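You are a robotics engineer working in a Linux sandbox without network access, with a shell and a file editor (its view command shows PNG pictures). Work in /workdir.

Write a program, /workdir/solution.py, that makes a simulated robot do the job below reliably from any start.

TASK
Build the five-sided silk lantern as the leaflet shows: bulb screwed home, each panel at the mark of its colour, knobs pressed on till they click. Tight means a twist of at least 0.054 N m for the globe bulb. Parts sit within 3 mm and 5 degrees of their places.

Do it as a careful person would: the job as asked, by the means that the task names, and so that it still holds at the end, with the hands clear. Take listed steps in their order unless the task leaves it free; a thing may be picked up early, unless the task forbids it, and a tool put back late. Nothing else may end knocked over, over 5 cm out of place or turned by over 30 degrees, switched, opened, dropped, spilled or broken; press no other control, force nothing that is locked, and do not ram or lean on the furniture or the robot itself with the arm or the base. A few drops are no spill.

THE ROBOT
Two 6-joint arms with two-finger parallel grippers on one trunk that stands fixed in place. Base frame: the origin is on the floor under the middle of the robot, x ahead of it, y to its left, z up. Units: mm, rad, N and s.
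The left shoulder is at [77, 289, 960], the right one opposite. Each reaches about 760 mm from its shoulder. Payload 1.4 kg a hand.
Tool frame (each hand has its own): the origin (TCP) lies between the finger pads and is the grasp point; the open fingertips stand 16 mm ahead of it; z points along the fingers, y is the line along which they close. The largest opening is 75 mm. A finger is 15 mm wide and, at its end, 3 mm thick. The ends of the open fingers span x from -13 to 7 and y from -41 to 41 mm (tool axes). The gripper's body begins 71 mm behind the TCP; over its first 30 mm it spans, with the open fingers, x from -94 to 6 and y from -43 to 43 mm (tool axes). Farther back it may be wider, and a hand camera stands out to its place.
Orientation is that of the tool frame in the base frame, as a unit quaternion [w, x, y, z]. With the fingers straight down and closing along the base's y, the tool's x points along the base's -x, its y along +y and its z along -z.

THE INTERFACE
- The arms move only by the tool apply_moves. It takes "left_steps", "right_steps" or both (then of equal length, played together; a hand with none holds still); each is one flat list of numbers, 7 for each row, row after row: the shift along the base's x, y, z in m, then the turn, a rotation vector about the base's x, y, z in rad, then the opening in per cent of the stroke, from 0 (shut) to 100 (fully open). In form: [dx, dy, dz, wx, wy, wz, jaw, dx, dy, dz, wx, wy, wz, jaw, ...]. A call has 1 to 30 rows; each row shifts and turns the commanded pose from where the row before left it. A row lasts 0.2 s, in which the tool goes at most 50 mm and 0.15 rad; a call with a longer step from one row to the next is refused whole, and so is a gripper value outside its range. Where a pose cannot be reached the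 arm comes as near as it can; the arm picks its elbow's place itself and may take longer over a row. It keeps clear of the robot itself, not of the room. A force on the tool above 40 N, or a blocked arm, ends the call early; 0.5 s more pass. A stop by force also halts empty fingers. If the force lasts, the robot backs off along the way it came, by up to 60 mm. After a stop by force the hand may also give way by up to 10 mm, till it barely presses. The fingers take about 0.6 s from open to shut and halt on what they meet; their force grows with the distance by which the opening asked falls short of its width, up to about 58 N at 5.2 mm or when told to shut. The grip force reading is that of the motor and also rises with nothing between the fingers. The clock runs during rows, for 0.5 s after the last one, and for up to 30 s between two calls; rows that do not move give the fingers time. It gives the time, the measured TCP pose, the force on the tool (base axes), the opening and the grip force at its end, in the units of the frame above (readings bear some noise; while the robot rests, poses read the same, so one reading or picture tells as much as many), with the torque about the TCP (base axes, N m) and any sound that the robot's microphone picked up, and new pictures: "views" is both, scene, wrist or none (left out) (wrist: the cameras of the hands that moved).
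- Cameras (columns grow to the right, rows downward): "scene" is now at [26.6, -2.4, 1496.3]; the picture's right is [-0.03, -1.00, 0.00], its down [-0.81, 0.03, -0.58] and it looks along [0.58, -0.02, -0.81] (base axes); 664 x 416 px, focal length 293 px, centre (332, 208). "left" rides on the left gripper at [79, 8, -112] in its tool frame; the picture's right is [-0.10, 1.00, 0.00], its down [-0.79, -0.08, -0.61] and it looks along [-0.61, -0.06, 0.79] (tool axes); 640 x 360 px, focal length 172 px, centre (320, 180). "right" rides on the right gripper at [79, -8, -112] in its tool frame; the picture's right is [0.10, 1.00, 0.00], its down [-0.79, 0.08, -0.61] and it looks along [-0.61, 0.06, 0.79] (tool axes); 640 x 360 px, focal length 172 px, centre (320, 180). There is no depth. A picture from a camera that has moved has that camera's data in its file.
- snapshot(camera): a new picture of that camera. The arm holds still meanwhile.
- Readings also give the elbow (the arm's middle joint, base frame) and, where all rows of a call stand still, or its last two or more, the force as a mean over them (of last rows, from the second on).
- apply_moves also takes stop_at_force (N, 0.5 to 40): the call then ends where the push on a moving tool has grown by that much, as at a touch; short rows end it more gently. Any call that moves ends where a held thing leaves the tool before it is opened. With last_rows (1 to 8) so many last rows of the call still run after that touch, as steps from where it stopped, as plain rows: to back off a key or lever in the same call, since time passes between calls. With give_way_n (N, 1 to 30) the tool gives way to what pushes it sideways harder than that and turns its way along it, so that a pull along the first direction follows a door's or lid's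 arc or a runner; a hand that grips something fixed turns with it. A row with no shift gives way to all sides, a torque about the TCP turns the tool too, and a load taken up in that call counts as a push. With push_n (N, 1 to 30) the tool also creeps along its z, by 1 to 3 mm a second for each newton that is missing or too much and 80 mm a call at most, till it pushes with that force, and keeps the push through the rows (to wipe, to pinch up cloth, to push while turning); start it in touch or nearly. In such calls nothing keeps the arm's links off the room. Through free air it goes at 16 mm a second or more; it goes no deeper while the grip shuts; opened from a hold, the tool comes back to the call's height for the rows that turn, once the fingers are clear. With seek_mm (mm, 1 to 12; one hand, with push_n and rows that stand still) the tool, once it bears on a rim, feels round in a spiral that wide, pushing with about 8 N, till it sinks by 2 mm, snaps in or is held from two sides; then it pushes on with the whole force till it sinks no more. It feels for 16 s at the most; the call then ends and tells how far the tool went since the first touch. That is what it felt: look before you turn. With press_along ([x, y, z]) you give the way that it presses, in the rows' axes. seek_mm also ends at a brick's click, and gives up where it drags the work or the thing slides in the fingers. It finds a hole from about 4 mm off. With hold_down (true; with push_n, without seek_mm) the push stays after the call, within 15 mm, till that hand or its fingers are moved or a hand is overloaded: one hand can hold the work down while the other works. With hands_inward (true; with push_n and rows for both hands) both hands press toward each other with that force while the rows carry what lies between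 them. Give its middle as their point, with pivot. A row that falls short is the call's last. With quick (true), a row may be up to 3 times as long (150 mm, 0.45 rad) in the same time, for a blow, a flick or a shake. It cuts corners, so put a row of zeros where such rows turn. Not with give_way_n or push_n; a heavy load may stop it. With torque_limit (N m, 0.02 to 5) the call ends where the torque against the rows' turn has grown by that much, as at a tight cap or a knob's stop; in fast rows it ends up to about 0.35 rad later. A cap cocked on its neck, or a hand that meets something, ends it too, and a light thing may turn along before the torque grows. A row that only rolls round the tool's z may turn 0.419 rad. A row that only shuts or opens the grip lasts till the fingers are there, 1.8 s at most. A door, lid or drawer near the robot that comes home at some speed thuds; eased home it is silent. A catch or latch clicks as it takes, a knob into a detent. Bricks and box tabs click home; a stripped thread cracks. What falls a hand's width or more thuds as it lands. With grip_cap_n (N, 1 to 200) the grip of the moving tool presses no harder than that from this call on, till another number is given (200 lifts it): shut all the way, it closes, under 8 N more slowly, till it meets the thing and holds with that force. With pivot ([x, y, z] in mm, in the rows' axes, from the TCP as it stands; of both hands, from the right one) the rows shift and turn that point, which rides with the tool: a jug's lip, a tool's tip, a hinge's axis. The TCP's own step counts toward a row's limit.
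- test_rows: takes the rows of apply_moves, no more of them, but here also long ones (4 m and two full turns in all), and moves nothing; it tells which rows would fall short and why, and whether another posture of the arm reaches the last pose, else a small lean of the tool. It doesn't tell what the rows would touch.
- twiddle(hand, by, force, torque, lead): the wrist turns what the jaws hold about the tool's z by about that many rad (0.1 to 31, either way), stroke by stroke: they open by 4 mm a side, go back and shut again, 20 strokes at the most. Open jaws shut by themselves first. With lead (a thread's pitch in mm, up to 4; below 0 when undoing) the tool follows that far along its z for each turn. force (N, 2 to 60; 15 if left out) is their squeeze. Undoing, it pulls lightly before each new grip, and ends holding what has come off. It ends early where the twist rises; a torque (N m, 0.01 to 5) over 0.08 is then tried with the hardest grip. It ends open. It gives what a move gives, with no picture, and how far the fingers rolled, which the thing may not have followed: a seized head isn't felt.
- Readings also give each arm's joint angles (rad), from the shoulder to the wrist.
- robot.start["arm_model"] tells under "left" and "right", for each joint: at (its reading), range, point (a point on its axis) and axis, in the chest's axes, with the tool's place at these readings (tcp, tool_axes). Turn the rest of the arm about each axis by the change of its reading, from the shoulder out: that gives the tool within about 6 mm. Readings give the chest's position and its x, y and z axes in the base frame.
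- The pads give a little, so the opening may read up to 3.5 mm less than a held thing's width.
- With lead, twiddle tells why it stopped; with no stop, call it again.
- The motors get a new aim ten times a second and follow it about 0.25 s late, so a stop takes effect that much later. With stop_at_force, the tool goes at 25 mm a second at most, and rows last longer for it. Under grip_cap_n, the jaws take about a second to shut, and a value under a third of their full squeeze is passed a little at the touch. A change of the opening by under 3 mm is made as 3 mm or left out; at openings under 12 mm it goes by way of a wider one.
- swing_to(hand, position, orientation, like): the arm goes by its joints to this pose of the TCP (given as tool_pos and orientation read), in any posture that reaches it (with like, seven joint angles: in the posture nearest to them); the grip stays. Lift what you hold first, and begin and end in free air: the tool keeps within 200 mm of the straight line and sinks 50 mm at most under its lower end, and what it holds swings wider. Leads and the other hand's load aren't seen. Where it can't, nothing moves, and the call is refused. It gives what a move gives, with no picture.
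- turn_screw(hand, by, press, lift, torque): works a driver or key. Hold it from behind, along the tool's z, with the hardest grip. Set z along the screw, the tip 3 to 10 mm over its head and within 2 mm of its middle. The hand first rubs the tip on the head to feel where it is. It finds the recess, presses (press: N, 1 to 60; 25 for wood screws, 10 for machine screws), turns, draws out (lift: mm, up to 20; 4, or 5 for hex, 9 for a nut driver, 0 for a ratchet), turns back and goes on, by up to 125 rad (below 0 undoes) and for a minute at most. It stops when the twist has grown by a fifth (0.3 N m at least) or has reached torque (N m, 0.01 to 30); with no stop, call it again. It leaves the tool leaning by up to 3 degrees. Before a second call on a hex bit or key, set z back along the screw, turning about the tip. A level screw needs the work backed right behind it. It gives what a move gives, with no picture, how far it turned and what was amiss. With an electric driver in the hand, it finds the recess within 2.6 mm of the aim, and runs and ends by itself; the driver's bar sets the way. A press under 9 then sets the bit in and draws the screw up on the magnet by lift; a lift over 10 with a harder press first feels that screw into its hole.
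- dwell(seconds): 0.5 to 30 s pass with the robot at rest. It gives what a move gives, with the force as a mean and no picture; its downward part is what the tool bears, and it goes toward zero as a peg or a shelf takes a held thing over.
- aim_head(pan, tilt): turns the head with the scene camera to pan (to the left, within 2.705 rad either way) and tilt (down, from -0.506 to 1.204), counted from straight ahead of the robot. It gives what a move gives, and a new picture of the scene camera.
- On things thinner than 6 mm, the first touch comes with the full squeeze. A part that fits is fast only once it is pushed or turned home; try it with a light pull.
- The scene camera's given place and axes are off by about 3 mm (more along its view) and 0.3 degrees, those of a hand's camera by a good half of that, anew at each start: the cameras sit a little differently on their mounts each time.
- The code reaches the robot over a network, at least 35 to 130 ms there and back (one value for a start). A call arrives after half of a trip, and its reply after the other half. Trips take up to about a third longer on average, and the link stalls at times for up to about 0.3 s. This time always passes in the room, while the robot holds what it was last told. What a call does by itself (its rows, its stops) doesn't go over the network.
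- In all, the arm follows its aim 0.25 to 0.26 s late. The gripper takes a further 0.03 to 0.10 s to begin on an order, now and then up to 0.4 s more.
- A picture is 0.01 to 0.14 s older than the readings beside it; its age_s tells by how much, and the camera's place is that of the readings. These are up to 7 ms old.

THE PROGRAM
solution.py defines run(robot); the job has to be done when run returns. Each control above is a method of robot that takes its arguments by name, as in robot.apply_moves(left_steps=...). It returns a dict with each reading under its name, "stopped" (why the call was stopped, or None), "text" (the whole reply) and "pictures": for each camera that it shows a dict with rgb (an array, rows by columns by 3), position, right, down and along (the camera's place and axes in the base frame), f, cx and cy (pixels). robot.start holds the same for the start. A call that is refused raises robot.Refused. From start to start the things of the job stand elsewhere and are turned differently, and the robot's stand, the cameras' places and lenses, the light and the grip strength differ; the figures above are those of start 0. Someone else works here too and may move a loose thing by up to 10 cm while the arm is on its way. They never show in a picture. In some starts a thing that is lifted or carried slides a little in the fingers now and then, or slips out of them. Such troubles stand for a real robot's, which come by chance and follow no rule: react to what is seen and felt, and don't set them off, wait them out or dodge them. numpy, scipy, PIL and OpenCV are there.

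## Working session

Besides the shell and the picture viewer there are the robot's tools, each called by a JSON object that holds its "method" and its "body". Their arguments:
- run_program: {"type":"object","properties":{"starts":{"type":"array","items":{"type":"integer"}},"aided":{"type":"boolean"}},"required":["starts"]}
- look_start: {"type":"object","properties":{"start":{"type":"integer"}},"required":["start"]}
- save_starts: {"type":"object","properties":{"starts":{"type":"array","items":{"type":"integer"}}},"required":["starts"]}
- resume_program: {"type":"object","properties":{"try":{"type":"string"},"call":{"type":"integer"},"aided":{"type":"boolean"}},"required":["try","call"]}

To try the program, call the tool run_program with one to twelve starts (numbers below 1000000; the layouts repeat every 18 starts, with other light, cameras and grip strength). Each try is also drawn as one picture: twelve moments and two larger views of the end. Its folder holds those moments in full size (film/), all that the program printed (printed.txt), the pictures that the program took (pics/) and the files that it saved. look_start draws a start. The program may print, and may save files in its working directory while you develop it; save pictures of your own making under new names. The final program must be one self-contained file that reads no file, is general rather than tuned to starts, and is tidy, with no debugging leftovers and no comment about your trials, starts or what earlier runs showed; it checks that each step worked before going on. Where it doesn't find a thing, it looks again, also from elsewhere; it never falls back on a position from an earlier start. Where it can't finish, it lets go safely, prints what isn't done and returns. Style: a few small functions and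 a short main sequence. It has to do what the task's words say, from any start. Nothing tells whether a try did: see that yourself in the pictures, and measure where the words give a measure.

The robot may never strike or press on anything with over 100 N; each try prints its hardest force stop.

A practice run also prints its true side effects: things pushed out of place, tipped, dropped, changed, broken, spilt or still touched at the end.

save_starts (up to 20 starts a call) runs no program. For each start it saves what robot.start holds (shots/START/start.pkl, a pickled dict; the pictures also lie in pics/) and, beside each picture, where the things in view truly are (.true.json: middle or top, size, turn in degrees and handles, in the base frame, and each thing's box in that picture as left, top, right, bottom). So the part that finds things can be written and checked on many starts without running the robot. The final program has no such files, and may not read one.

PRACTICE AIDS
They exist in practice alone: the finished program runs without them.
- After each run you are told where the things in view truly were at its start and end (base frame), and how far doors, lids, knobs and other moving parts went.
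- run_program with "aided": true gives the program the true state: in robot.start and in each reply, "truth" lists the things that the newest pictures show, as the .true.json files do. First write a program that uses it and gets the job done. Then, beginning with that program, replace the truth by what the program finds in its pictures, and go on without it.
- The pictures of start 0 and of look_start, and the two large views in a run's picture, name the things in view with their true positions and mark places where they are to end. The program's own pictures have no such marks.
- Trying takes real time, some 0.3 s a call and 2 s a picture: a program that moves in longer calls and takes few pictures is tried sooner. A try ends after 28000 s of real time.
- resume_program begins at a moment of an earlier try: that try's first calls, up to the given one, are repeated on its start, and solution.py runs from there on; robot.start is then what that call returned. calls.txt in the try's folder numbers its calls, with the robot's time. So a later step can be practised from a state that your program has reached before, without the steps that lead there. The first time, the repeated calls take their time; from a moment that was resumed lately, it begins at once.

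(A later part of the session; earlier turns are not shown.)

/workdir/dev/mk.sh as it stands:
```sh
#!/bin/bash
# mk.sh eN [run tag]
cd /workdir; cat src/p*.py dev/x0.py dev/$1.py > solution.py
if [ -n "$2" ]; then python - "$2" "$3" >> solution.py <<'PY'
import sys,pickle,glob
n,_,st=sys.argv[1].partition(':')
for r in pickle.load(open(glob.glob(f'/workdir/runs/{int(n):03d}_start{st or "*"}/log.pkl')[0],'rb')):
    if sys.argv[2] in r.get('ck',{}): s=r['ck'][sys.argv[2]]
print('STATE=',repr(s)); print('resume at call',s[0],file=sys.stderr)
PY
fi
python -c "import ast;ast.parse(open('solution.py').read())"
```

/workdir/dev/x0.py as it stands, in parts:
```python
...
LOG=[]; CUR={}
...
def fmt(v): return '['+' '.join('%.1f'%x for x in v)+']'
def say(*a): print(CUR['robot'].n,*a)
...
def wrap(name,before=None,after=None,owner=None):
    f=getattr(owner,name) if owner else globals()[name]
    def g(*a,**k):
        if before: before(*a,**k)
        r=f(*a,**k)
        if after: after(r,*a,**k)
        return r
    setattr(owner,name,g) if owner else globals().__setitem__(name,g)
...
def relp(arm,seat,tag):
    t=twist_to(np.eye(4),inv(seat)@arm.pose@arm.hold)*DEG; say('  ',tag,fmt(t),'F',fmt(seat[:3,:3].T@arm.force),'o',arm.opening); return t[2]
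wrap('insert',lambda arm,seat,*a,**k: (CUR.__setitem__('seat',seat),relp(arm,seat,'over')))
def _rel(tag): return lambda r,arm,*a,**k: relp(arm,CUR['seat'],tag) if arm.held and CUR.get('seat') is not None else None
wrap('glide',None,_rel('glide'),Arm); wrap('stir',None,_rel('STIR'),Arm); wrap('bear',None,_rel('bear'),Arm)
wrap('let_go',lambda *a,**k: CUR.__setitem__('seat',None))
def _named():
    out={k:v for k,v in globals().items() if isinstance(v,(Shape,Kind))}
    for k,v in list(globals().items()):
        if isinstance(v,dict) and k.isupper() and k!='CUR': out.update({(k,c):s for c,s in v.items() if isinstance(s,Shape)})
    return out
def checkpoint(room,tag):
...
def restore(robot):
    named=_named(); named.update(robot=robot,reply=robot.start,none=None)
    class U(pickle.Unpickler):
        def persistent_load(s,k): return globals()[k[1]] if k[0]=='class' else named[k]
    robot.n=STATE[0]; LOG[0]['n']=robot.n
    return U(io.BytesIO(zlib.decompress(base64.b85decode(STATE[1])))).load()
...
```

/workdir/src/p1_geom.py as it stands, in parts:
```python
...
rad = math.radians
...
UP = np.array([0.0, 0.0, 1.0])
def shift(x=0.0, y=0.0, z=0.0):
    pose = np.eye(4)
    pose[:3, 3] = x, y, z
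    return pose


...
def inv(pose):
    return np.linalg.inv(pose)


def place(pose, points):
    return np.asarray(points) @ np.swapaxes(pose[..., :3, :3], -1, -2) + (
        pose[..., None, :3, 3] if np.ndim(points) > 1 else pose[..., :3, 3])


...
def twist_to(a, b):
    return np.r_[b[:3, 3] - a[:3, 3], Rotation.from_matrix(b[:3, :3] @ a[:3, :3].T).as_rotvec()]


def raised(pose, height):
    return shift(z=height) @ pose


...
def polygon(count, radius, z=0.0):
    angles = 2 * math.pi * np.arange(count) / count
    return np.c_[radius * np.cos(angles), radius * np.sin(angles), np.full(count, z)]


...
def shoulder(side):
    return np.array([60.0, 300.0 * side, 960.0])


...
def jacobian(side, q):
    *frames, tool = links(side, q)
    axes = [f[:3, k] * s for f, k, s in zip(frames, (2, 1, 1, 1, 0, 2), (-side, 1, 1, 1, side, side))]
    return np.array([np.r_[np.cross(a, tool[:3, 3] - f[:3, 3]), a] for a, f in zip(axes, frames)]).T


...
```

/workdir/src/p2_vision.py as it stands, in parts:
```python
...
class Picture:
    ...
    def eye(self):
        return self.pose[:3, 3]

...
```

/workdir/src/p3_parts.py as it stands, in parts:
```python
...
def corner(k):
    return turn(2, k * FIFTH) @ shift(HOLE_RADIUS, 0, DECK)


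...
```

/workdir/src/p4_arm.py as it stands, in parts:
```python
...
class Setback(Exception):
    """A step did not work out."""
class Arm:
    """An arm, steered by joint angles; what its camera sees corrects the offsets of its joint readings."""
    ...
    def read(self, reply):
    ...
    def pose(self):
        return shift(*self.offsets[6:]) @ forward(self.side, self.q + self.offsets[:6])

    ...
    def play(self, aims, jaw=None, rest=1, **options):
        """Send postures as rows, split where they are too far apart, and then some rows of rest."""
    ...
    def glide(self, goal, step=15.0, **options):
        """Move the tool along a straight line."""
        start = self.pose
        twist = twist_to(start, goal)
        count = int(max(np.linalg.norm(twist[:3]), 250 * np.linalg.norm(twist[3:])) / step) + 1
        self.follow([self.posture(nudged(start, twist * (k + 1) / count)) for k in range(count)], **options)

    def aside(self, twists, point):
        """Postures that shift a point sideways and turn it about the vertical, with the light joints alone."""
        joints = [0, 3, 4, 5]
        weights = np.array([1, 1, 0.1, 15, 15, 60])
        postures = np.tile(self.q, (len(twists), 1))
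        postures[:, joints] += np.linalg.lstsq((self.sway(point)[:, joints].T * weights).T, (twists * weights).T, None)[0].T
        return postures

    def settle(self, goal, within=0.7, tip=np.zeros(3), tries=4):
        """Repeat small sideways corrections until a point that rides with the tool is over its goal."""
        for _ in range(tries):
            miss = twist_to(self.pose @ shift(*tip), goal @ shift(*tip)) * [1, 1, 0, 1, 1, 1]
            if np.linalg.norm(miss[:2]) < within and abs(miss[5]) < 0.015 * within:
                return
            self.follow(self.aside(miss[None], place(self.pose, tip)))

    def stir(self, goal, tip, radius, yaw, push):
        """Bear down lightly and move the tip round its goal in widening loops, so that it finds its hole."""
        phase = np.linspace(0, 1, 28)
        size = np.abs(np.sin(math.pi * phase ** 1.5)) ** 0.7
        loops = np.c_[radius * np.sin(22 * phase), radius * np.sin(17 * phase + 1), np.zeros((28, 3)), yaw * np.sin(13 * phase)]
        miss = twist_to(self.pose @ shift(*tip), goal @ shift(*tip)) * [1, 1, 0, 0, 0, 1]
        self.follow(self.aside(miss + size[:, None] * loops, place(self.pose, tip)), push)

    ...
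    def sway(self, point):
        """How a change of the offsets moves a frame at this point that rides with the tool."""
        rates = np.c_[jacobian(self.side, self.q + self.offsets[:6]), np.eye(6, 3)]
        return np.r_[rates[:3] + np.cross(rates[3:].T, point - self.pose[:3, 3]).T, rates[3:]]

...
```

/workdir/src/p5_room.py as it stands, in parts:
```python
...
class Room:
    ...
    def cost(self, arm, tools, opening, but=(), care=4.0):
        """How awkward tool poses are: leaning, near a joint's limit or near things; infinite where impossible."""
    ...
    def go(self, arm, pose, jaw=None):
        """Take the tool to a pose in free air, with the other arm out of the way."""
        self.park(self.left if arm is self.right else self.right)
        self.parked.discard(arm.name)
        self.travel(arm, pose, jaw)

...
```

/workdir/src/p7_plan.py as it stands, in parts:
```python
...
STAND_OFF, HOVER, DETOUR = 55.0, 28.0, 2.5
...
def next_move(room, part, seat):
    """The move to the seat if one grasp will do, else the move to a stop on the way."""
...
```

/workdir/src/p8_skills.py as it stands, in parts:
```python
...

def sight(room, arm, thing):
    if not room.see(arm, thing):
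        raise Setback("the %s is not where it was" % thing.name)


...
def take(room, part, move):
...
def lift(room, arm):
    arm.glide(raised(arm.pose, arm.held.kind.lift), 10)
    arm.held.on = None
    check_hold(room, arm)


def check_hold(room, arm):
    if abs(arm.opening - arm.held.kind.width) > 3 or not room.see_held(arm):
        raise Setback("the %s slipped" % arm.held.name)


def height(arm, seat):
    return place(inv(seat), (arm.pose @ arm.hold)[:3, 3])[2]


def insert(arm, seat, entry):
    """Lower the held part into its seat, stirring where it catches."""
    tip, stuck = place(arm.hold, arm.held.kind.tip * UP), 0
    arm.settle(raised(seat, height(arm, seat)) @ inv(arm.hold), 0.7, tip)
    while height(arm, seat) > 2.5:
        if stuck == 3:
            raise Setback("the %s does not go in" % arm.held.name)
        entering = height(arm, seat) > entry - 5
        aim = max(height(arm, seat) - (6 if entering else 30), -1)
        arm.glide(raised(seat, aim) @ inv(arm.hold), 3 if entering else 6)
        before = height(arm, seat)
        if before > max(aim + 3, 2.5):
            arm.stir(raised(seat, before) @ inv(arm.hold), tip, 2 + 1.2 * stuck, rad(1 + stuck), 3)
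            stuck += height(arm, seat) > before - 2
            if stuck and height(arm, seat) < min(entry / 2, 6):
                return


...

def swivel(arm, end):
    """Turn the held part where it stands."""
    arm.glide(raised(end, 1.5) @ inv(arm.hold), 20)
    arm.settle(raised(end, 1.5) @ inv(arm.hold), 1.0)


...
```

{"method": "resume_program", "body": {"try": "026_start1", "call": 125, "aided": true}}

```text
start 1: the program ran to its end; ended at 311 s after 25 calls; force stops 0; side effects: ln post0 is still touched; picture: runs/027_start1/film.png
truly, at the start (base frame, mm): lantern base middle [378.0, -112.0, 770.0], turned 84.0 degrees; grooved post middle [456.0, -280.0, 816.0], turned 172.0 degrees; blue silk panel middle [306.0, -347.0, 801.0], turned 12.0 degrees; grooved post middle [449.0, -324.0, 816.0], turned 172.0 degrees; red silk panel middle [322.0, -422.0, 801.0], turned 12.0 degrees; grooved post middle [442.0, -369.0, 816.0], turned 172.0 degrees; yellow silk panel middle [299.0, -316.0, 801.0], turned 12.0 degrees; grooved post middle [436.0, -413.0, 816.0], turned 172.0 degrees; green silk panel middle [314.0, -387.0, 801.0], turned 12.0 degrees; grooved post middle [429.0, -458.0, 816.0], turned 172.0 degrees; purple silk panel middle [329.0, -453.0, 801.0], turned 12.0 degrees; five-sided crown ring middle [386.0, 137.0, 745.0], turned -102.0 degrees; globe bulb middle [391.0, 316.0, 756.0], turned 115.0 degrees; brass ball knob middle [189.0, -122.0, 750.0], turned -76.0 degrees; brass ball knob middle [241.0, 152.0, 750.0], turned -52.0 degrees; brass ball knob middle [236.0, 61.0, 750.0], turned -118.0 degrees
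truly, at the end (base frame, mm): lantern base middle [360.0, -108.0, 770.0], turned 72.0 degrees; grooved post middle [440.0, -89.0, 846.0], turned 17.0 degrees; blue silk panel middle [306.0, -347.0, 801.0], turned 12.0 degrees; grooved post middle [449.0, -324.0, 816.0], turned 172.0 degrees; grooved post middle [443.0, -369.0, 816.0], turned 172.0 degrees; yellow silk panel middle [299.0, -316.0, 801.0], turned 12.0 degrees; five-sided crown ring middle [386.0, 137.0, 745.0], turned -102.0 degrees; globe bulb middle [370.0, -111.0, 818.0], turned 78.0 degrees; brass ball knob middle [189.0, -122.0, 750.0], turned -76.0 degrees; brass ball knob middle [241.0, 152.0, 750.0], turned -52.0 degrees; brass ball knob middle [236.0, 61.0, 750.0], turned -118.0 degrees; brass ball knob middle [229.0, 208.0, 750.0], turned -18.0 degrees; brass ball knob middle [286.0, 280.0, 750.0], turned -94.0 degrees; leaflet middle [613.0, 142.0, 873.0], turned -89.0 degrees; post holder middle [443.0, -369.0, 755.0], turned -98.0 degrees; leaflet middle [611.0, -350.0, 873.0], turned 90.0 degrees
125 TAKE post right cost 0.7 lean 10 10 [453.6 -287.5 758.8]
127     r see post rack 500/0.86 [6.6 0.8 -2.2 -0.9 -0.3 1.8] 
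127     r see post 90/0.79 [-0.2 -0.2 -0.0 -0.2 0.1 0.6] 
129     r see post 82/0.72 [0.4 -0.7 0.3 -0.1 -0.1 -0.5] 
133   gripped 21.6 [0.6 0.0 0.2 0.0 0.0 -0.0] F [-0.5 0.3 1.1]
135     r held post 87/0.69 [-0.7 1.0 1.6 -0.5 0.4 0.5] 
137     r held post 94/0.75 [-0.4 0.7 0.7 -0.4 0.6 -0.4] 
137     r see base 316/0.90 [-4.0 1.8 2.8 0.4 0.3 -0.1] 
140     r held post 98/0.78 [-0.4 0.7 1.0 -0.4 0.7 -0.1] 
140     r see base 295/0.87 [1.0 -0.6 0.0 0.0 -0.1 -0.0] 
142    over [-0.3 -0.7 17.1 -0.1 0.1 0.0] F [1.7 -0.1 -0.4] o 21.6
144    glide [2.2 -0.1 13.9 -0.0 -0.3 -0.1] F [-0.5 -0.9 0.6] o 21.6
145    glide [2.2 0.4 11.8 -0.0 -0.3 0.1] F [0.2 0.8 3.7] o 21.6
146    STIR [1.5 0.0 11.6 -0.1 -0.2 -0.3] F [-1.1 0.3 4.6] o 21.6
147    glide [2.1 0.4 11.6 -0.0 -0.3 -0.3] F [-0.5 1.0 5.9] o 21.6
148    STIR [1.0 -0.1 11.4 -0.1 -0.1 -0.3] F [-0.3 0.0 4.8] o 21.6
149    glide [1.9 0.1 11.6 -0.1 -0.3 -0.3] F [-0.8 -0.9 5.3] o 21.6
150    STIR [1.2 -0.6 11.5 -0.2 -0.1 -0.5] F [-0.2 0.5 5.1] o 21.6
Traceback (most recent call last):
  File "solution.py", line 1294, in run
    try: f(Rec(robot))
         ~^^^^^^^^^^^^
  File "solution.py", line 1362, in run
    tag,f=STEPS[k]; f(room); room.done=k+1; report(room,{'screwed':'bulb'}.get(tag,tag.rstrip('01234'))); checkpoint(room,tag)
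                    ~^^^^^^
  File "solution.py", line 1230, in set_post
    arm = bring(room, post, room.base, at)
  File "solution.py", line 1143, in bring
    put(room, arm, host, end, part.kind.entry)
    ~~~^^^^^^^^^^^^^^^^^^^^^^^^^^^^^^^^^^^^^^^
  File "solution.py", line 1126, in put
    insert(arm, tool(-entry) @ arm.hold, entry)
    ~~~~~~^^^^^^^^^^^^^^^^^^^^^^^^^^^^^^^^^^^^^
  File "solution.py", line 1318, in g
    r=f(*a,**k)
  File "solution.py", line 1101, in insert
    raise Setback("the %s does not go in" % arm.held.name)
<run_path>.Setback: the post does not go in
```

```bash
cat /workdir/runs/027_start1/printed.txt
```

```text
125 TAKE post right cost 0.7 lean 10 10 [453.6 -287.5 758.8]
127     r see post rack 500/0.86 [6.6 0.8 -2.2 -0.9 -0.3 1.8] 
127     r see post 90/0.79 [-0.2 -0.2 -0.0 -0.2 0.1 0.6] 
129     r see post 82/0.72 [0.4 -0.7 0.3 -0.1 -0.1 -0.5] 
133   gripped 21.6 [0.6 0.0 0.2 0.0 0.0 -0.0] F [-0.5 0.3 1.1]
135     r held post 87/0.69 [-0.7 1.0 1.6 -0.5 0.4 0.5] 
137     r held post 94/0.75 [-0.4 0.7 0.7 -0.4 0.6 -0.4] 
137     r see base 316/0.90 [-4.0 1.8 2.8 0.4 0.3 -0.1] 
140     r held post 98/0.78 [-0.4 0.7 1.0 -0.4 0.7 -0.1] 
140     r see base 295/0.87 [1.0 -0.6 0.0 0.0 -0.1 -0.0] 
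142    over [-0.3 -0.7 17.1 -0.1 0.1 0.0] F [1.7 -0.1 -0.4] o 21.6
144    glide [2.2 -0.1 13.9 -0.0 -0.3 -0.1] F [-0.5 -0.9 0.6] o 21.6
145    glide [2.2 0.4 11.8 -0.0 -0.3 0.1] F [0.2 0.8 3.7] o 21.6
146    STIR [1.5 0.0 11.6 -0.1 -0.2 -0.3] F [-1.1 0.3 4.6] o 21.6
147    glide [2.1 0.4 11.6 -0.0 -0.3 -0.3] F [-0.5 1.0 5.9] o 21.6
148    STIR [1.0 -0.1 11.4 -0.1 -0.1 -0.3] F [-0.3 0.0 4.8] o 21.6
149    glide [1.9 0.1 11.6 -0.1 -0.3 -0.3] F [-0.8 -0.9 5.3] o 21.6
150    STIR [1.2 -0.6 11.5 -0.2 -0.1 -0.5] F [-0.2 0.5 5.1] o 21.6
Traceback (most recent call last):
  File "solution.py", line 1294, in run
    try: f(Rec(robot))
         ~^^^^^^^^^^^^
  File "solution.py", line 1362, in run
    tag,f=STEPS[k]; f(room); room.done=k+1; report(room,{'screwed':'bulb'}.get(tag,tag.rstrip('01234'))); checkpoint(room,tag)
                    ~^^^^^^
  File "solution.py", line 1230, in set_post
    arm = bring(room, post, room.base, at)
  File "solution.py", line 1143, in bring
    put(room, arm, host, end, part.kind.entry)
    ~~~^^^^^^^^^^^^^^^^^^^^^^^^^^^^^^^^^^^^^^^
  File "solution.py", line 1126, in put
    insert(arm, tool(-entry) @ arm.hold, entry)
    ~~~~~~^^^^^^^^^^^^^^^^^^^^^^^^^^^^^^^^^^^^^
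  File "solution.py", line 1318, in g
    r=f(*a,**k)
  File "solution.py", line 1101, in insert
    raise Setback("the %s does not go in" % arm.held.name)
<run_path>.Setback: the post does not go in
```

```bash
cd /workdir && python - <<'E'
p='dev/x0.py'; s=open(p).read()
s=s.replace("def _named():","""_follow=Arm.follow
def follow(s,postures,push=0.0,**k):
    q0,a0=s.q,s.aim
    try: _follow(s,postures,push,**k)
    finally: LOG[-1]['follow']=dict(arm=s.name,q0=q0,aim0=a0,goal=np.array(postures),aim=s.aim,q=s.q,push=push,force=s.force,held=s.held and s.held.name)
Arm.follow=follow
def _named():""")
open(p,'w').write(s)
E
cat > dev/e18.py <<'E'
@guard
def run(robot):
    room=restore(robot); post=room.posts[0]; at=corner(0)
    empty = [corner(k) for k in range(5)]
    at = max(empty, key=lambda at: np.linalg.norm((room.base.pose @ at)[:3, 3] - shoulder(-1)))
    m,d=next_move(room,post,room.base.pose@at); arm=m.arm; take(room,post,m); lift(room,arm)
    room.go(arm,raised(m.end,60)@inv(arm.hold)); checkpoint(room,'hover'); room.at=at
    q0=arm.q.copy(); a0=arm.aim.copy(); sg=np.array([1,1,1,-1,1,1])
    path=[*range(0,40,4),*range(40,-30,-3),*range(-30,30,6),*range(30,-30,-12)]
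    for x in path:
        arm.play([q0+sg*x*1e-3*np.array([.5,1.3,1,1,1,1])]); say(x,fmt((arm.q-q0)*1e3*sg),'lag',fmt((arm.aim-arm.q)*1e3*sg))
E
dev/mk.sh e18 26 screwed
```

```text
resume at call 125
```

{"method": "resume_program", "body": {"try": "026_start1", "call": 125, "aided": true}}

```text
start 1: the program ran to its end; ended at 329 s after 59 calls; force stops 0; side effects: ln post0 is still touched; picture: runs/028_start1/film.png
truly, at the start (base frame, mm): lantern base middle [378.0, -112.0, 770.0], turned 84.0 degrees; grooved post middle [456.0, -280.0, 816.0], turned 172.0 degrees; blue silk panel middle [306.0, -347.0, 801.0], turned 12.0 degrees; grooved post middle [449.0, -324.0, 816.0], turned 172.0 degrees; red silk panel middle [322.0, -422.0, 801.0], turned 12.0 degrees; grooved post middle [442.0, -369.0, 816.0], turned 172.0 degrees; yellow silk panel middle [299.0, -316.0, 801.0], turned 12.0 degrees; grooved post middle [436.0, -413.0, 816.0], turned 172.0 degrees; green silk panel middle [314.0, -387.0, 801.0], turned 12.0 degrees; grooved post middle [429.0, -458.0, 816.0], turned 172.0 degrees; purple silk panel middle [329.0, -453.0, 801.0], turned 12.0 degrees; five-sided crown ring middle [386.0, 137.0, 745.0], turned -102.0 degrees; globe bulb middle [391.0, 316.0, 756.0], turned 115.0 degrees; brass ball knob middle [189.0, -122.0, 750.0], turned -76.0 degrees; brass ball knob middle [241.0, 152.0, 750.0], turned -52.0 degrees; brass ball knob middle [236.0, 61.0, 750.0], turned -118.0 degrees
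truly, at the end (base frame, mm): lantern base middle [360.0, -108.0, 770.0], turned 72.0 degrees; grooved post middle [442.0, -88.0, 892.0], turned 18.0 degrees; blue silk panel middle [306.0, -347.0, 801.0], turned 12.0 degrees; grooved post middle [449.0, -324.0, 816.0], turned 172.0 degrees; grooved post middle [442.0, -369.0, 816.0], turned 172.0 degrees; yellow silk panel middle [299.0, -316.0, 801.0], turned 12.0 degrees; grooved post middle [436.0, -413.0, 816.0], turned 172.0 degrees; five-sided crown ring middle [386.0, 137.0, 745.0], turned -102.0 degrees; globe bulb middle [370.0, -111.0, 818.0], turned 78.0 degrees; brass ball knob middle [189.0, -122.0, 750.0], turned -76.0 degrees; brass ball knob middle [241.0, 152.0, 750.0], turned -52.0 degrees; brass ball knob middle [236.0, 61.0, 750.0], turned -118.0 degrees; brass ball knob middle [229.0, 208.0, 750.0], turned -18.0 degrees; brass ball knob middle [286.0, 280.0, 750.0], turned -94.0 degrees; leaflet middle [613.0, 142.0, 873.0], turned -89.0 degrees; post holder middle [443.0, -369.0, 755.0], turned -98.0 degrees
2.0 39.1 24.9 26.3 27.4 33.3] lag [-1.0 -10.5 -2.9 -4.3 -5.4 -11.3]
153 19 [12.0 39.2 24.3 25.1 26.4 31.2] lag [-2.5 -14.5 -5.3 -6.1 -7.4 -12.2]
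154 16 [12.0 40.8 17.5 12.6 26.4 30.3] lag [-4.0 -20.0 -1.5 3.4 -10.4 -14.3]
155 13 [12.0 41.3 13.5 10.1 24.6 26.0] lag [-5.5 -24.4 -0.5 2.9 -11.6 -13.0]
156 10 [12.0 39.7 14.9 11.9 24.4 26.1] lag [-7.0 -26.7 -4.9 -1.9 -14.4 -16.1]
157 7 [11.0 39.2 14.5 12.0 17.4 21.0] lag [-7.5 -30.1 -7.5 -5.0 -10.4 -14.0]
158 4 [10.8 39.0 12.2 8.1 17.5 21.2] lag [-8.8 -33.8 -8.2 -4.1 -13.5 -17.2]
159 1 [10.7 35.1 11.6 7.5 15.5 15.9] lag [-10.2 -33.8 -10.6 -6.5 -14.5 -14.9]
160 -2 [8.5 27.9 5.2 2.6 12.5 9.1] lag [-9.5 -30.5 -7.2 -4.6 -14.5 -11.1]
161 -5 [6.4 27.7 -6.0 -6.3 6.6 9.3] lag [-8.9 -34.2 1.0 1.3 -11.6 -14.3]
162 -8 [4.8 21.3 -6.4 -6.2 1.8 7.2] lag [-8.8 -31.7 -1.6 -1.8 -9.8 -15.2]
163 -11 [3.2 16.6 -5.2 -12.0 -0.3 2.0] lag [-8.7 -30.9 -5.8 1.0 -10.7 -13.0]
164 -14 [2.9 8.9 -7.1 -12.6 -0.2 2.1] lag [-9.9 -27.1 -6.9 -1.4 -13.8 -16.1]
165 -17 [-1.0 8.7 -7.9 -13.9 -7.2 -5.0] lag [-7.5 -30.8 -9.1 -3.1 -9.8 -12.0]
166 -20 [-2.1 -0.6 -12.6 -17.8 -8.2 -7.0] lag [-7.9 -25.4 -7.4 -2.2 -11.8 -13.0]
167 -23 [-3.1 -0.4 -13.7 -18.6 -8.6 -6.9] lag [-8.4 -29.5 -9.3 -4.4 -14.4 -16.1]
168 -26 [-6.3 -0.2 -19.5 -24.5 -15.9 -14.0] lag [-6.7 -33.6 -6.5 -1.5 -10.1 -12.0]
169 -29 [-7.0 -6.1 -21.5 -25.5 -19.6 -19.1] lag [-7.5 -31.6 -7.5 -3.5 -9.4 -9.9]
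170 -30 [-7.3 -9.1 -23.1 -26.0 -19.5 -19.0] lag [-7.7 -29.9 -6.9 -4.0 -10.5 -11.0]
171 -24 [-7.3 -9.7 -22.0 -24.4 -19.6 -17.1] lag [-4.7 -21.5 -2.0 0.4 -4.4 -6.9]
172 -18 [-7.3 -9.2 -22.9 -25.3 -17.9 -16.9] lag [-1.7 -14.2 4.9 7.3 -0.1 -1.1]
173 -12 [-7.3 -8.5 -22.3 -25.5 -17.7 -15.9] lag [1.3 -7.1 10.3 13.5 5.7 3.9]
174 -6 [-6.4 -8.9 -21.4 -15.5 -14.2 -14.1] lag [3.4 1.1 15.4 9.5 8.2 8.1]
175 0 [-6.3 -7.9 -19.9 -13.6 -14.3 -12.1] lag [6.3 7.9 19.9 13.6 14.3 12.1]
176 6 [-4.4 -8.2 -7.5 -4.3 -3.6 -4.9] lag [7.4 16.0 13.5 10.3 9.6 10.9]
177 12 [-2.6 -4.4 0.0 2.7 1.4 5.1] lag [8.6 20.0 12.0 9.3 10.6 6.9]
178 18 [1.6 4.1 8.3 11.0 8.8 12.2] lag [7.4 19.3 9.7 7.0 9.2 5.8]
179 24 [4.6 10.6 12.5 16.8 13.3 19.1] lag [7.4 20.6 11.5 7.2 10.7 4.9]
180 30 [5.7 15.3 22.5 25.6 18.9 23.1] lag [9.3 23.7 7.5 4.4 11.1 6.9]
181 18 [5.7 22.0 19.1 16.9 19.2 23.1] lag [3.3 1.4 -1.1 1.1 -1.2 -5.1]
182 6 [5.7 22.1 3.4 2.6 17.4 19.1] lag [-2.7 -14.3 2.6 3.4 -11.4 -13.1]
183 -6 [4.6 20.8 -5.0 -7.1 6.9 7.0] lag [-7.6 -28.6 -1.0 1.1 -12.9 -13.0]
184 -18 [0.3 11.0 -12.5 -14.1 -1.8 -2.9] lag [-9.3 -34.4 -5.5 -3.9 -16.2 -15.1]
```

```bash
head -40 /workdir/runs/028_start1/printed.txt
```

```text
125 TAKE post right cost 0.7 lean 10 10 [453.6 -287.5 758.8]
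127     r see post rack 497/0.85 [6.6 0.8 -2.2 -0.9 -0.4 1.8] 
127     r see post 91/0.80 [-0.2 -0.2 -0.0 -0.2 0.1 0.6] 
129     r see post 96/0.84 [0.1 -0.7 0.0 0.1 -0.1 0.1] 
132   gripped 21.6 [-0.1 0.0 1.7 0.0 -0.0 0.0] F [0.2 0.0 2.0]
134     r held post 75/0.59 [3.2 1.0 2.5 -0.3 3.2 0.6] 
135 CHECKPOINT hover
136 0 [0.0 -0.5 -0.0 -0.3 1.4 -2.9] lag [0.0 0.5 0.0 0.3 -1.4 2.9]
137 4 [0.8 -0.1 -0.2 0.1 3.7 -0.0] lag [1.2 5.3 4.2 3.9 0.3 4.0]
138 8 [0.8 0.1 -0.1 0.2 1.4 -0.0] lag [3.2 10.3 8.1 7.8 6.6 8.0]
139 12 [0.9 0.1 0.8 1.2 3.6 5.2] lag [5.1 15.5 11.2 10.8 8.4 6.8]
140 16 [0.9 -0.5 2.7 10.0 5.6 9.0] lag [7.1 21.3 13.3 6.0 10.4 7.0]
141 20 [2.1 3.3 10.4 14.7 12.1 14.1] lag [7.9 22.7 9.6 5.3 7.9 5.9]
142 24 [4.1 12.0 14.5 19.5 13.6 13.9] lag [7.9 19.2 9.5 4.5 10.4 10.1]
143 28 [5.7 18.6 14.3 18.3 17.7 21.1] lag [8.3 17.8 13.7 9.7 10.3 6.9]
144 32 [7.5 25.1 17.0 21.4 20.8 28.1] lag [8.5 16.5 15.0 10.6 11.2 3.9]
145 36 [10.4 34.0 16.2 21.3 26.1 28.0] lag [7.6 12.8 19.8 14.7 9.9 8.0]
146 40 [11.8 41.3 22.1 25.4 27.3 35.1] lag [8.2 10.7 17.9 14.6 12.7 4.9]
147 37 [11.9 40.7 23.9 32.2 29.3 35.2] lag [6.6 7.4 13.1 4.8 7.7 1.8]
148 34 [11.9 41.7 22.2 30.5 28.1 35.1] lag [5.1 2.5 11.8 3.5 5.9 -1.1]
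149 31 [12.0 41.0 24.4 29.3 27.2 35.0] lag [3.5 -0.7 6.6 1.7 3.8 -4.0]
150 28 [12.0 40.7 24.4 29.1 27.3 35.0] lag [2.0 -4.3 3.6 -1.1 0.7 -7.0]
151 25 [12.0 38.8 25.8 27.4 27.3 33.1] lag [0.5 -6.3 -0.8 -2.4 -2.3 -8.1]
152 22 [12.0 39.1 24.9 26.3 27.4 33.3] lag [-1.0 -10.5 -2.9 -4.3 -5.4 -11.3]
153 19 [12.0 39.2 24.3 25.1 26.4 31.2] lag [-2.5 -14.5 -5.3 -6.1 -7.4 -12.2]
154 16 [12.0 40.8 17.5 12.6 26.4 30.3] lag [-4.0 -20.0 -1.5 3.4 -10.4 -14.3]
155 13 [12.0 41.3 13.5 10.1 24.6 26.0] lag [-5.5 -24.4 -0.5 2.9 -11.6 -13.0]
156 10 [12.0 39.7 14.9 11.9 24.4 26.1] lag [-7.0 -26.7 -4.9 -1.9 -14.4 -16.1]
157 7 [11.0 39.2 14.5 12.0 17.4 21.0] lag [-7.5 -30.1 -7.5 -5.0 -10.4 -14.0]
158 4 [10.8 39.0 12.2 8.1 17.5 21.2] lag [-8.8 -33.8 -8.2 -4.1 -13.5 -17.2]
159 1 [10.7 35.1 11.6 7.5 15.5 15.9] lag [-10.2 -33.8 -10.6 -6.5 -14.5 -14.9]
160 -2 [8.5 27.9 5.2 2.6 12.5 9.1] lag [-9.5 -30.5 -7.2 -4.6 -14.5 -11.1]
161 -5 [6.4 27.7 -6.0 -6.3 6.6 9.3] lag [-8.9 -34.2 1.0 1.3 -11.6 -14.3]
162 -8 [4.8 21.3 -6.4 -6.2 1.8 7.2] lag [-8.8 -31.7 -1.6 -1.8 -9.8 -15.2]
163 -11 [3.2 16.6 -5.2 -12.0 -0.3 2.0] lag [-8.7 -30.9 -5.8 1.0 -10.7 -13.0]
164 -14 [2.9 8.9 -7.1 -12.6 -0.2 2.1] lag [-9.9 -27.1 -6.9 -1.4 -13.8 -16.1]
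165 -17 [-1.0 8.7 -7.9 -13.9 -7.2 -5.0] lag [-7.5 -30.8 -9.1 -3.1 -9.8 -12.0]
166 -20 [-2.1 -0.6 -12.6 -17.8 -8.2 -7.0] lag [-7.9 -25.4 -7.4 -2.2 -11.8 -13.0]
167 -23 [-3.1 -0.4 -13.7 -18.6 -8.6 -6.9] lag [-8.4 -29.5 -9.3 -4.4 -14.4 -16.1]
168 -26 [-6.3 -0.2 -19.5 -24.5 -15.9 -14.0] lag [-6.7 -33.6 -6.5 -1.5 -10.1 -12.0]
```

```bash
cd /workdir && python - <<'E'
p='src/p4_arm.py'; s=open(p).read()
a=s.index('    def settle('); b=s.index('    def stir(')
s=s[:a]+'''    def settle(self, goal, within=0.7, tip=np.zeros(3), tries=4, by_dip=False):
        """Repeat small sideways corrections until a point that rides with the tool is over its goal, or would dip onto it."""
        for _ in range(tries):
            miss, arc = twist_to(self.pose @ shift(*tip), goal @ shift(*tip)), self.sway(place(self.pose, tip))[:, 1]
            miss -= miss[2] * (arc / arc[2] if by_dip else np.eye(6)[2])
            if np.linalg.norm(miss[:2]) < within and abs(miss[5]) < 0.015 * within:
                return
            self.follow(self.aside(miss[None], place(self.pose, tip)))

    def dip(self, depth):
        """Lower or raise the tool by the shoulder alone; friction keeps the other joints just where they are."""
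        aim = self.q + 0.3 * (self.aim - self.q)
        aim[1] = self.q[1] - depth / jacobian(self.side, self.q)[2, 1] + (0.021 if depth > 0 else -0.032)
        self.push = 0.0
        self.play(np.linspace(self.aim, aim, 4)[1:])

'''+s[b:]
open(p,'w').write(s)
p='src/p8_skills.py'; s=open(p).read()
a=s.index('def insert('); b=s.index('def swivel(')
s=s[:a]+'''def enter(room, arm, host, at):
    """Peck at the seat with the held part, at and round the place where it is seen, until its tip goes in."""
    kind = arm.held.kind
    for x, y in PECKS:
        check_hold(room, arm)
        sight(room, arm, host)
        seat = host.pose @ at
        arm.settle(seat @ shift(x, y, kind.entry) @ inv(arm.hold), 0.6, place(arm.hold, kind.tip * UP), 7, True)
        arm.dip(height(arm, seat) - kind.entry + 2)
        arm.dip(6)
        if height(arm, seat) < kind.entry - 4.5:
            return
        arm.dip(-3)
    raise Setback("the %s does not go in" % arm.held.name)


def sink(arm, seat):
    """Lower the held part all the way into its seat, stirring where it catches."""
    for _ in range(8):
        before = height(arm, seat)
        arm.glide(raised(seat, max(before - 30, -2)) @ inv(arm.hold), 6)
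        if height(arm, seat) < 2 or before - 2 < height(arm, seat) < 5:
            return
        if height(arm, seat) > before - 2:
            arm.stir(raised(seat, before) @ inv(arm.hold), np.zeros(3), 3, rad(2), 4)
    raise Setback("the %s does not go home" % arm.held.name)


def put(room, arm, host, at, entry):
    """Carry the held part to a pose in the host's frame, or in the room's if there is no host, and set it in."""
    def tool(up, aside=0.0):
        return raised((host.pose if host else np.eye(4)) @ at, entry + up) @ shift(y=aside) @ inv(arm.hold)

    hovers = np.array([tool(HOVER)] + [tool(up, aside) for up in (HOVER, 19, 10) for aside in (-22, 22)])
    room.go(arm, hovers[np.argmin(room.cost(arm, hovers, arm.opening) + [0, 1, 1, 2, 2, 3, 3])])
    check_hold(room, arm)
    if host:
        sight(room, arm, host)
    arm.glide(tool(7), 6)
    if host:
        enter(room, arm, host, at)
    sink(arm, tool(-entry) @ arm.hold)


'''+s[b:]
s=s.replace("def sight(",'''PECKS = [(0, 0), (0, 0), *polygon(5, 1.3)[:, :2], (0, 0), *polygon(6, 2.4)[:, :2]]


def sight(''',1)
open(p,'w').write(s)
p='dev/x0.py'; s=open(p).read()
s=s.replace("wrap('insert',lambda arm,seat,*a,**k: (CUR.__setitem__('seat',seat),relp(arm,seat,'over')))","wrap('enter',lambda room,arm,host,at: CUR.__setitem__('seat',lambda: host.pose@at))")
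s=s.replace("relp(arm,CUR['seat'],tag)","relp(arm,CUR['seat'](),tag)")
s=s.replace("wrap('bear',None,_rel('bear'),Arm)","wrap('bear',None,_rel('bear'),Arm); wrap('dip',None,_rel('dip'),Arm); wrap('settle',None,_rel('settle'),Arm)")
open(p,'w').write(s)
E
dev/mk.sh e17 26 screwed
```

```text
resume at call 125
```

{"method": "resume_program", "body": {"try": "026_start1", "call": 125, "aided": true}}

```text
start 1: the program ran to its end; ended at 515 s after 175 calls; force stops 0; side effects: none; picture: runs/029_start1/film.png
truly, at the start (base frame, mm): lantern base middle [378.0, -112.0, 770.0], turned 84.0 degrees; grooved post middle [456.0, -280.0, 816.0], turned 172.0 degrees; blue silk panel middle [306.0, -347.0, 801.0], turned 12.0 degrees; grooved post middle [449.0, -324.0, 816.0], turned 172.0 degrees; red silk panel middle [322.0, -422.0, 801.0], turned 12.0 degrees; grooved post middle [442.0, -369.0, 816.0], turned 172.0 degrees; yellow silk panel middle [299.0, -316.0, 801.0], turned 12.0 degrees; grooved post middle [436.0, -413.0, 816.0], turned 172.0 degrees; green silk panel middle [314.0, -387.0, 801.0], turned 12.0 degrees; grooved post middle [429.0, -458.0, 816.0], turned 172.0 degrees; purple silk panel middle [329.0, -453.0, 801.0], turned 12.0 degrees; five-sided crown ring middle [386.0, 137.0, 745.0], turned -102.0 degrees; globe bulb middle [391.0, 316.0, 756.0], turned 115.0 degrees; brass ball knob middle [189.0, -122.0, 750.0], turned -76.0 degrees; brass ball knob middle [241.0, 152.0, 750.0], turned -52.0 degrees; brass ball knob middle [236.0, 61.0, 750.0], turned -118.0 degrees
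truly, at the end (base frame, mm): lantern base middle [360.0, -108.0, 770.0], turned 72.0 degrees; grooved post middle [438.0, -89.0, 832.0], turned 18.0 degrees; blue silk panel middle [306.0, -347.0, 801.0], turned 12.0 degrees; grooved post middle [369.0, -39.0, 832.0], turned 90.0 degrees; red silk panel middle [322.0, -422.0, 801.0], turned 12.0 degrees; grooved post middle [412.0, -169.0, 832.0], turned -54.0 degrees; yellow silk panel middle [299.0, -316.0, 801.0], turned 12.0 degrees; grooved post middle [301.0, -89.0, 832.0], turned 164.0 degrees; green silk panel middle [314.0, -387.0, 801.0], turned 12.0 degrees; grooved post middle [328.0, -170.0, 832.0], turned -127.0 degrees; purple silk panel middle [329.0, -453.0, 801.0], turned 12.0 degrees; five-sided crown ring middle [386.0, 137.0, 745.0], turned -102.0 degrees; globe bulb middle [370.0, -111.0, 818.0], turned 78.0 degrees; brass ball knob middle [189.0, -122.0, 750.0], turned -76.0 degrees; brass ball knob middle [241.0, 152.0, 750.0], turned -52.0 degrees; brass ball knob middle [236.0, 61.0, 750.0], turned -118.0 degrees
-0.1 -0.3 0.1] F [-0.5 1.1 -1.2] o 21.6
272    dip [1.1 -0.2 12.0 -1.0 -1.8 0.1] F [0.4 -0.4 2.6] o 21.6
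273    dip [1.5 -0.2 11.8 -1.1 -2.1 0.1] F [1.6 -0.5 6.1] o 21.6
274    dip [-1.5 0.7 17.7 -0.7 -1.0 0.1] F [-1.1 0.2 -1.0] o 21.6
275     r held post 65/0.58 [2.7 -0.3 -0.1 0.7 2.0 -0.4] 
275     r see base 386/0.66 [0.1 -0.6 -0.1 -0.0 0.0 -0.1] 
278    settle [-4.3 0.9 19.3 -1.2 -2.0 -0.0] F [-0.9 0.0 -0.3] o 21.6
279    dip [-1.1 -0.3 13.4 -1.7 -3.2 -0.0] F [1.4 -0.6 4.0] o 21.6
280    dip [-1.1 -0.2 13.2 -1.8 -3.3 -0.0] F [0.8 -0.6 5.0] o 21.6
281    dip [-4.7 1.1 19.6 -1.2 -2.1 -0.0] F [0.1 -0.0 -0.1] o 21.6
282     r held post 83/0.75 [0.6 0.6 -1.7 -0.1 1.9 0.2] 
282     r see base 405/0.67 [0.1 0.5 -0.0 0.0 -0.1 0.1] 
289    settle [-4.0 1.3 22.7 -1.0 -1.8 -0.1] F [0.5 0.3 -1.4] o 21.6
290    dip [0.1 -0.1 11.6 -1.8 -3.5 -0.1] F [-0.7 -1.3 0.7] o 21.6
291    dip [0.4 0.2 4.8 -2.1 -4.2 -0.1] F [0.9 0.4 0.0] o 21.6
292    glide [0.0 -0.7 1.2 -0.0 -0.2 -0.0] F [-1.7 0.8 1.1] o 21.6
293    bear [0.5 -0.4 1.1 0.1 -0.2 -0.0] F [-0.5 0.2 2.5] o 21.6
294    bear [0.2 -0.7 1.2 -0.0 -0.1 -0.1] F [-1.2 0.3 1.0] o 21.6
297     r see post 85/0.79 [1.0 -0.3 -1.3 0.4 -0.7 0.1] 
297    truth post [-58.2 -42.2 92.0] y-144 t0; post [22.9 -68.4 92.0] y-72 t0; post [-58.2 41.9 92.0] y144 t0; post [72.1 0.2 92.0] y2 t0; post [21.4 68.9 92.0] y71 t0;
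298 CHECKPOINT post4
298 TAKE yellow panel right cost 0.6 lean 20 20 [297.4 -323.2 746.9]
300     r see panel rack 223/0.33 [3.2 4.4 -1.9 1.1 0.8 1.7] BAD
Traceback (most recent call last):
  File "solution.py", line 1315, in run
    try: f(Rec(robot))
         ~^^^^^^^^^^^^
  File "solution.py", line 1389, in run
    tag,f=STEPS[k]; f(room); room.done=k+1; report(room,{'screwed':'bulb'}.get(tag,tag.rstrip('01234'))); checkpoint(room,tag)
                    ~^^^^^^
  File "solution.py", line 1269, in set_panel
    arm = bring(room, panel, room.base, side(room.marks.index(panel.name.split()[0])))
  File "solution.py", line 1161, in bring
    take(room, part, move)
    ~~~~^^^^^^^^^^^^^^^^^^
  File "solution.py", line 1339, in g
    r=f(*a,**k)
  File "solution.py", line 1075, in take
    close_in(room, arm, part, move.grasp)
    ~~~~~~~~^^^^^^^^^^^^^^^^^^^^^^^^^^^^^
  File "solution.py", line 1066, in close_in
    sight(room, arm, thing)
    ~~~~~^^^^^^^^^^^^^^^^^^
  File "solution.py", line 1050, in sight
    raise Setback("the %s is not where it was" % thing.name)
<run_path>.Setback: the panel rack is not where it was
```

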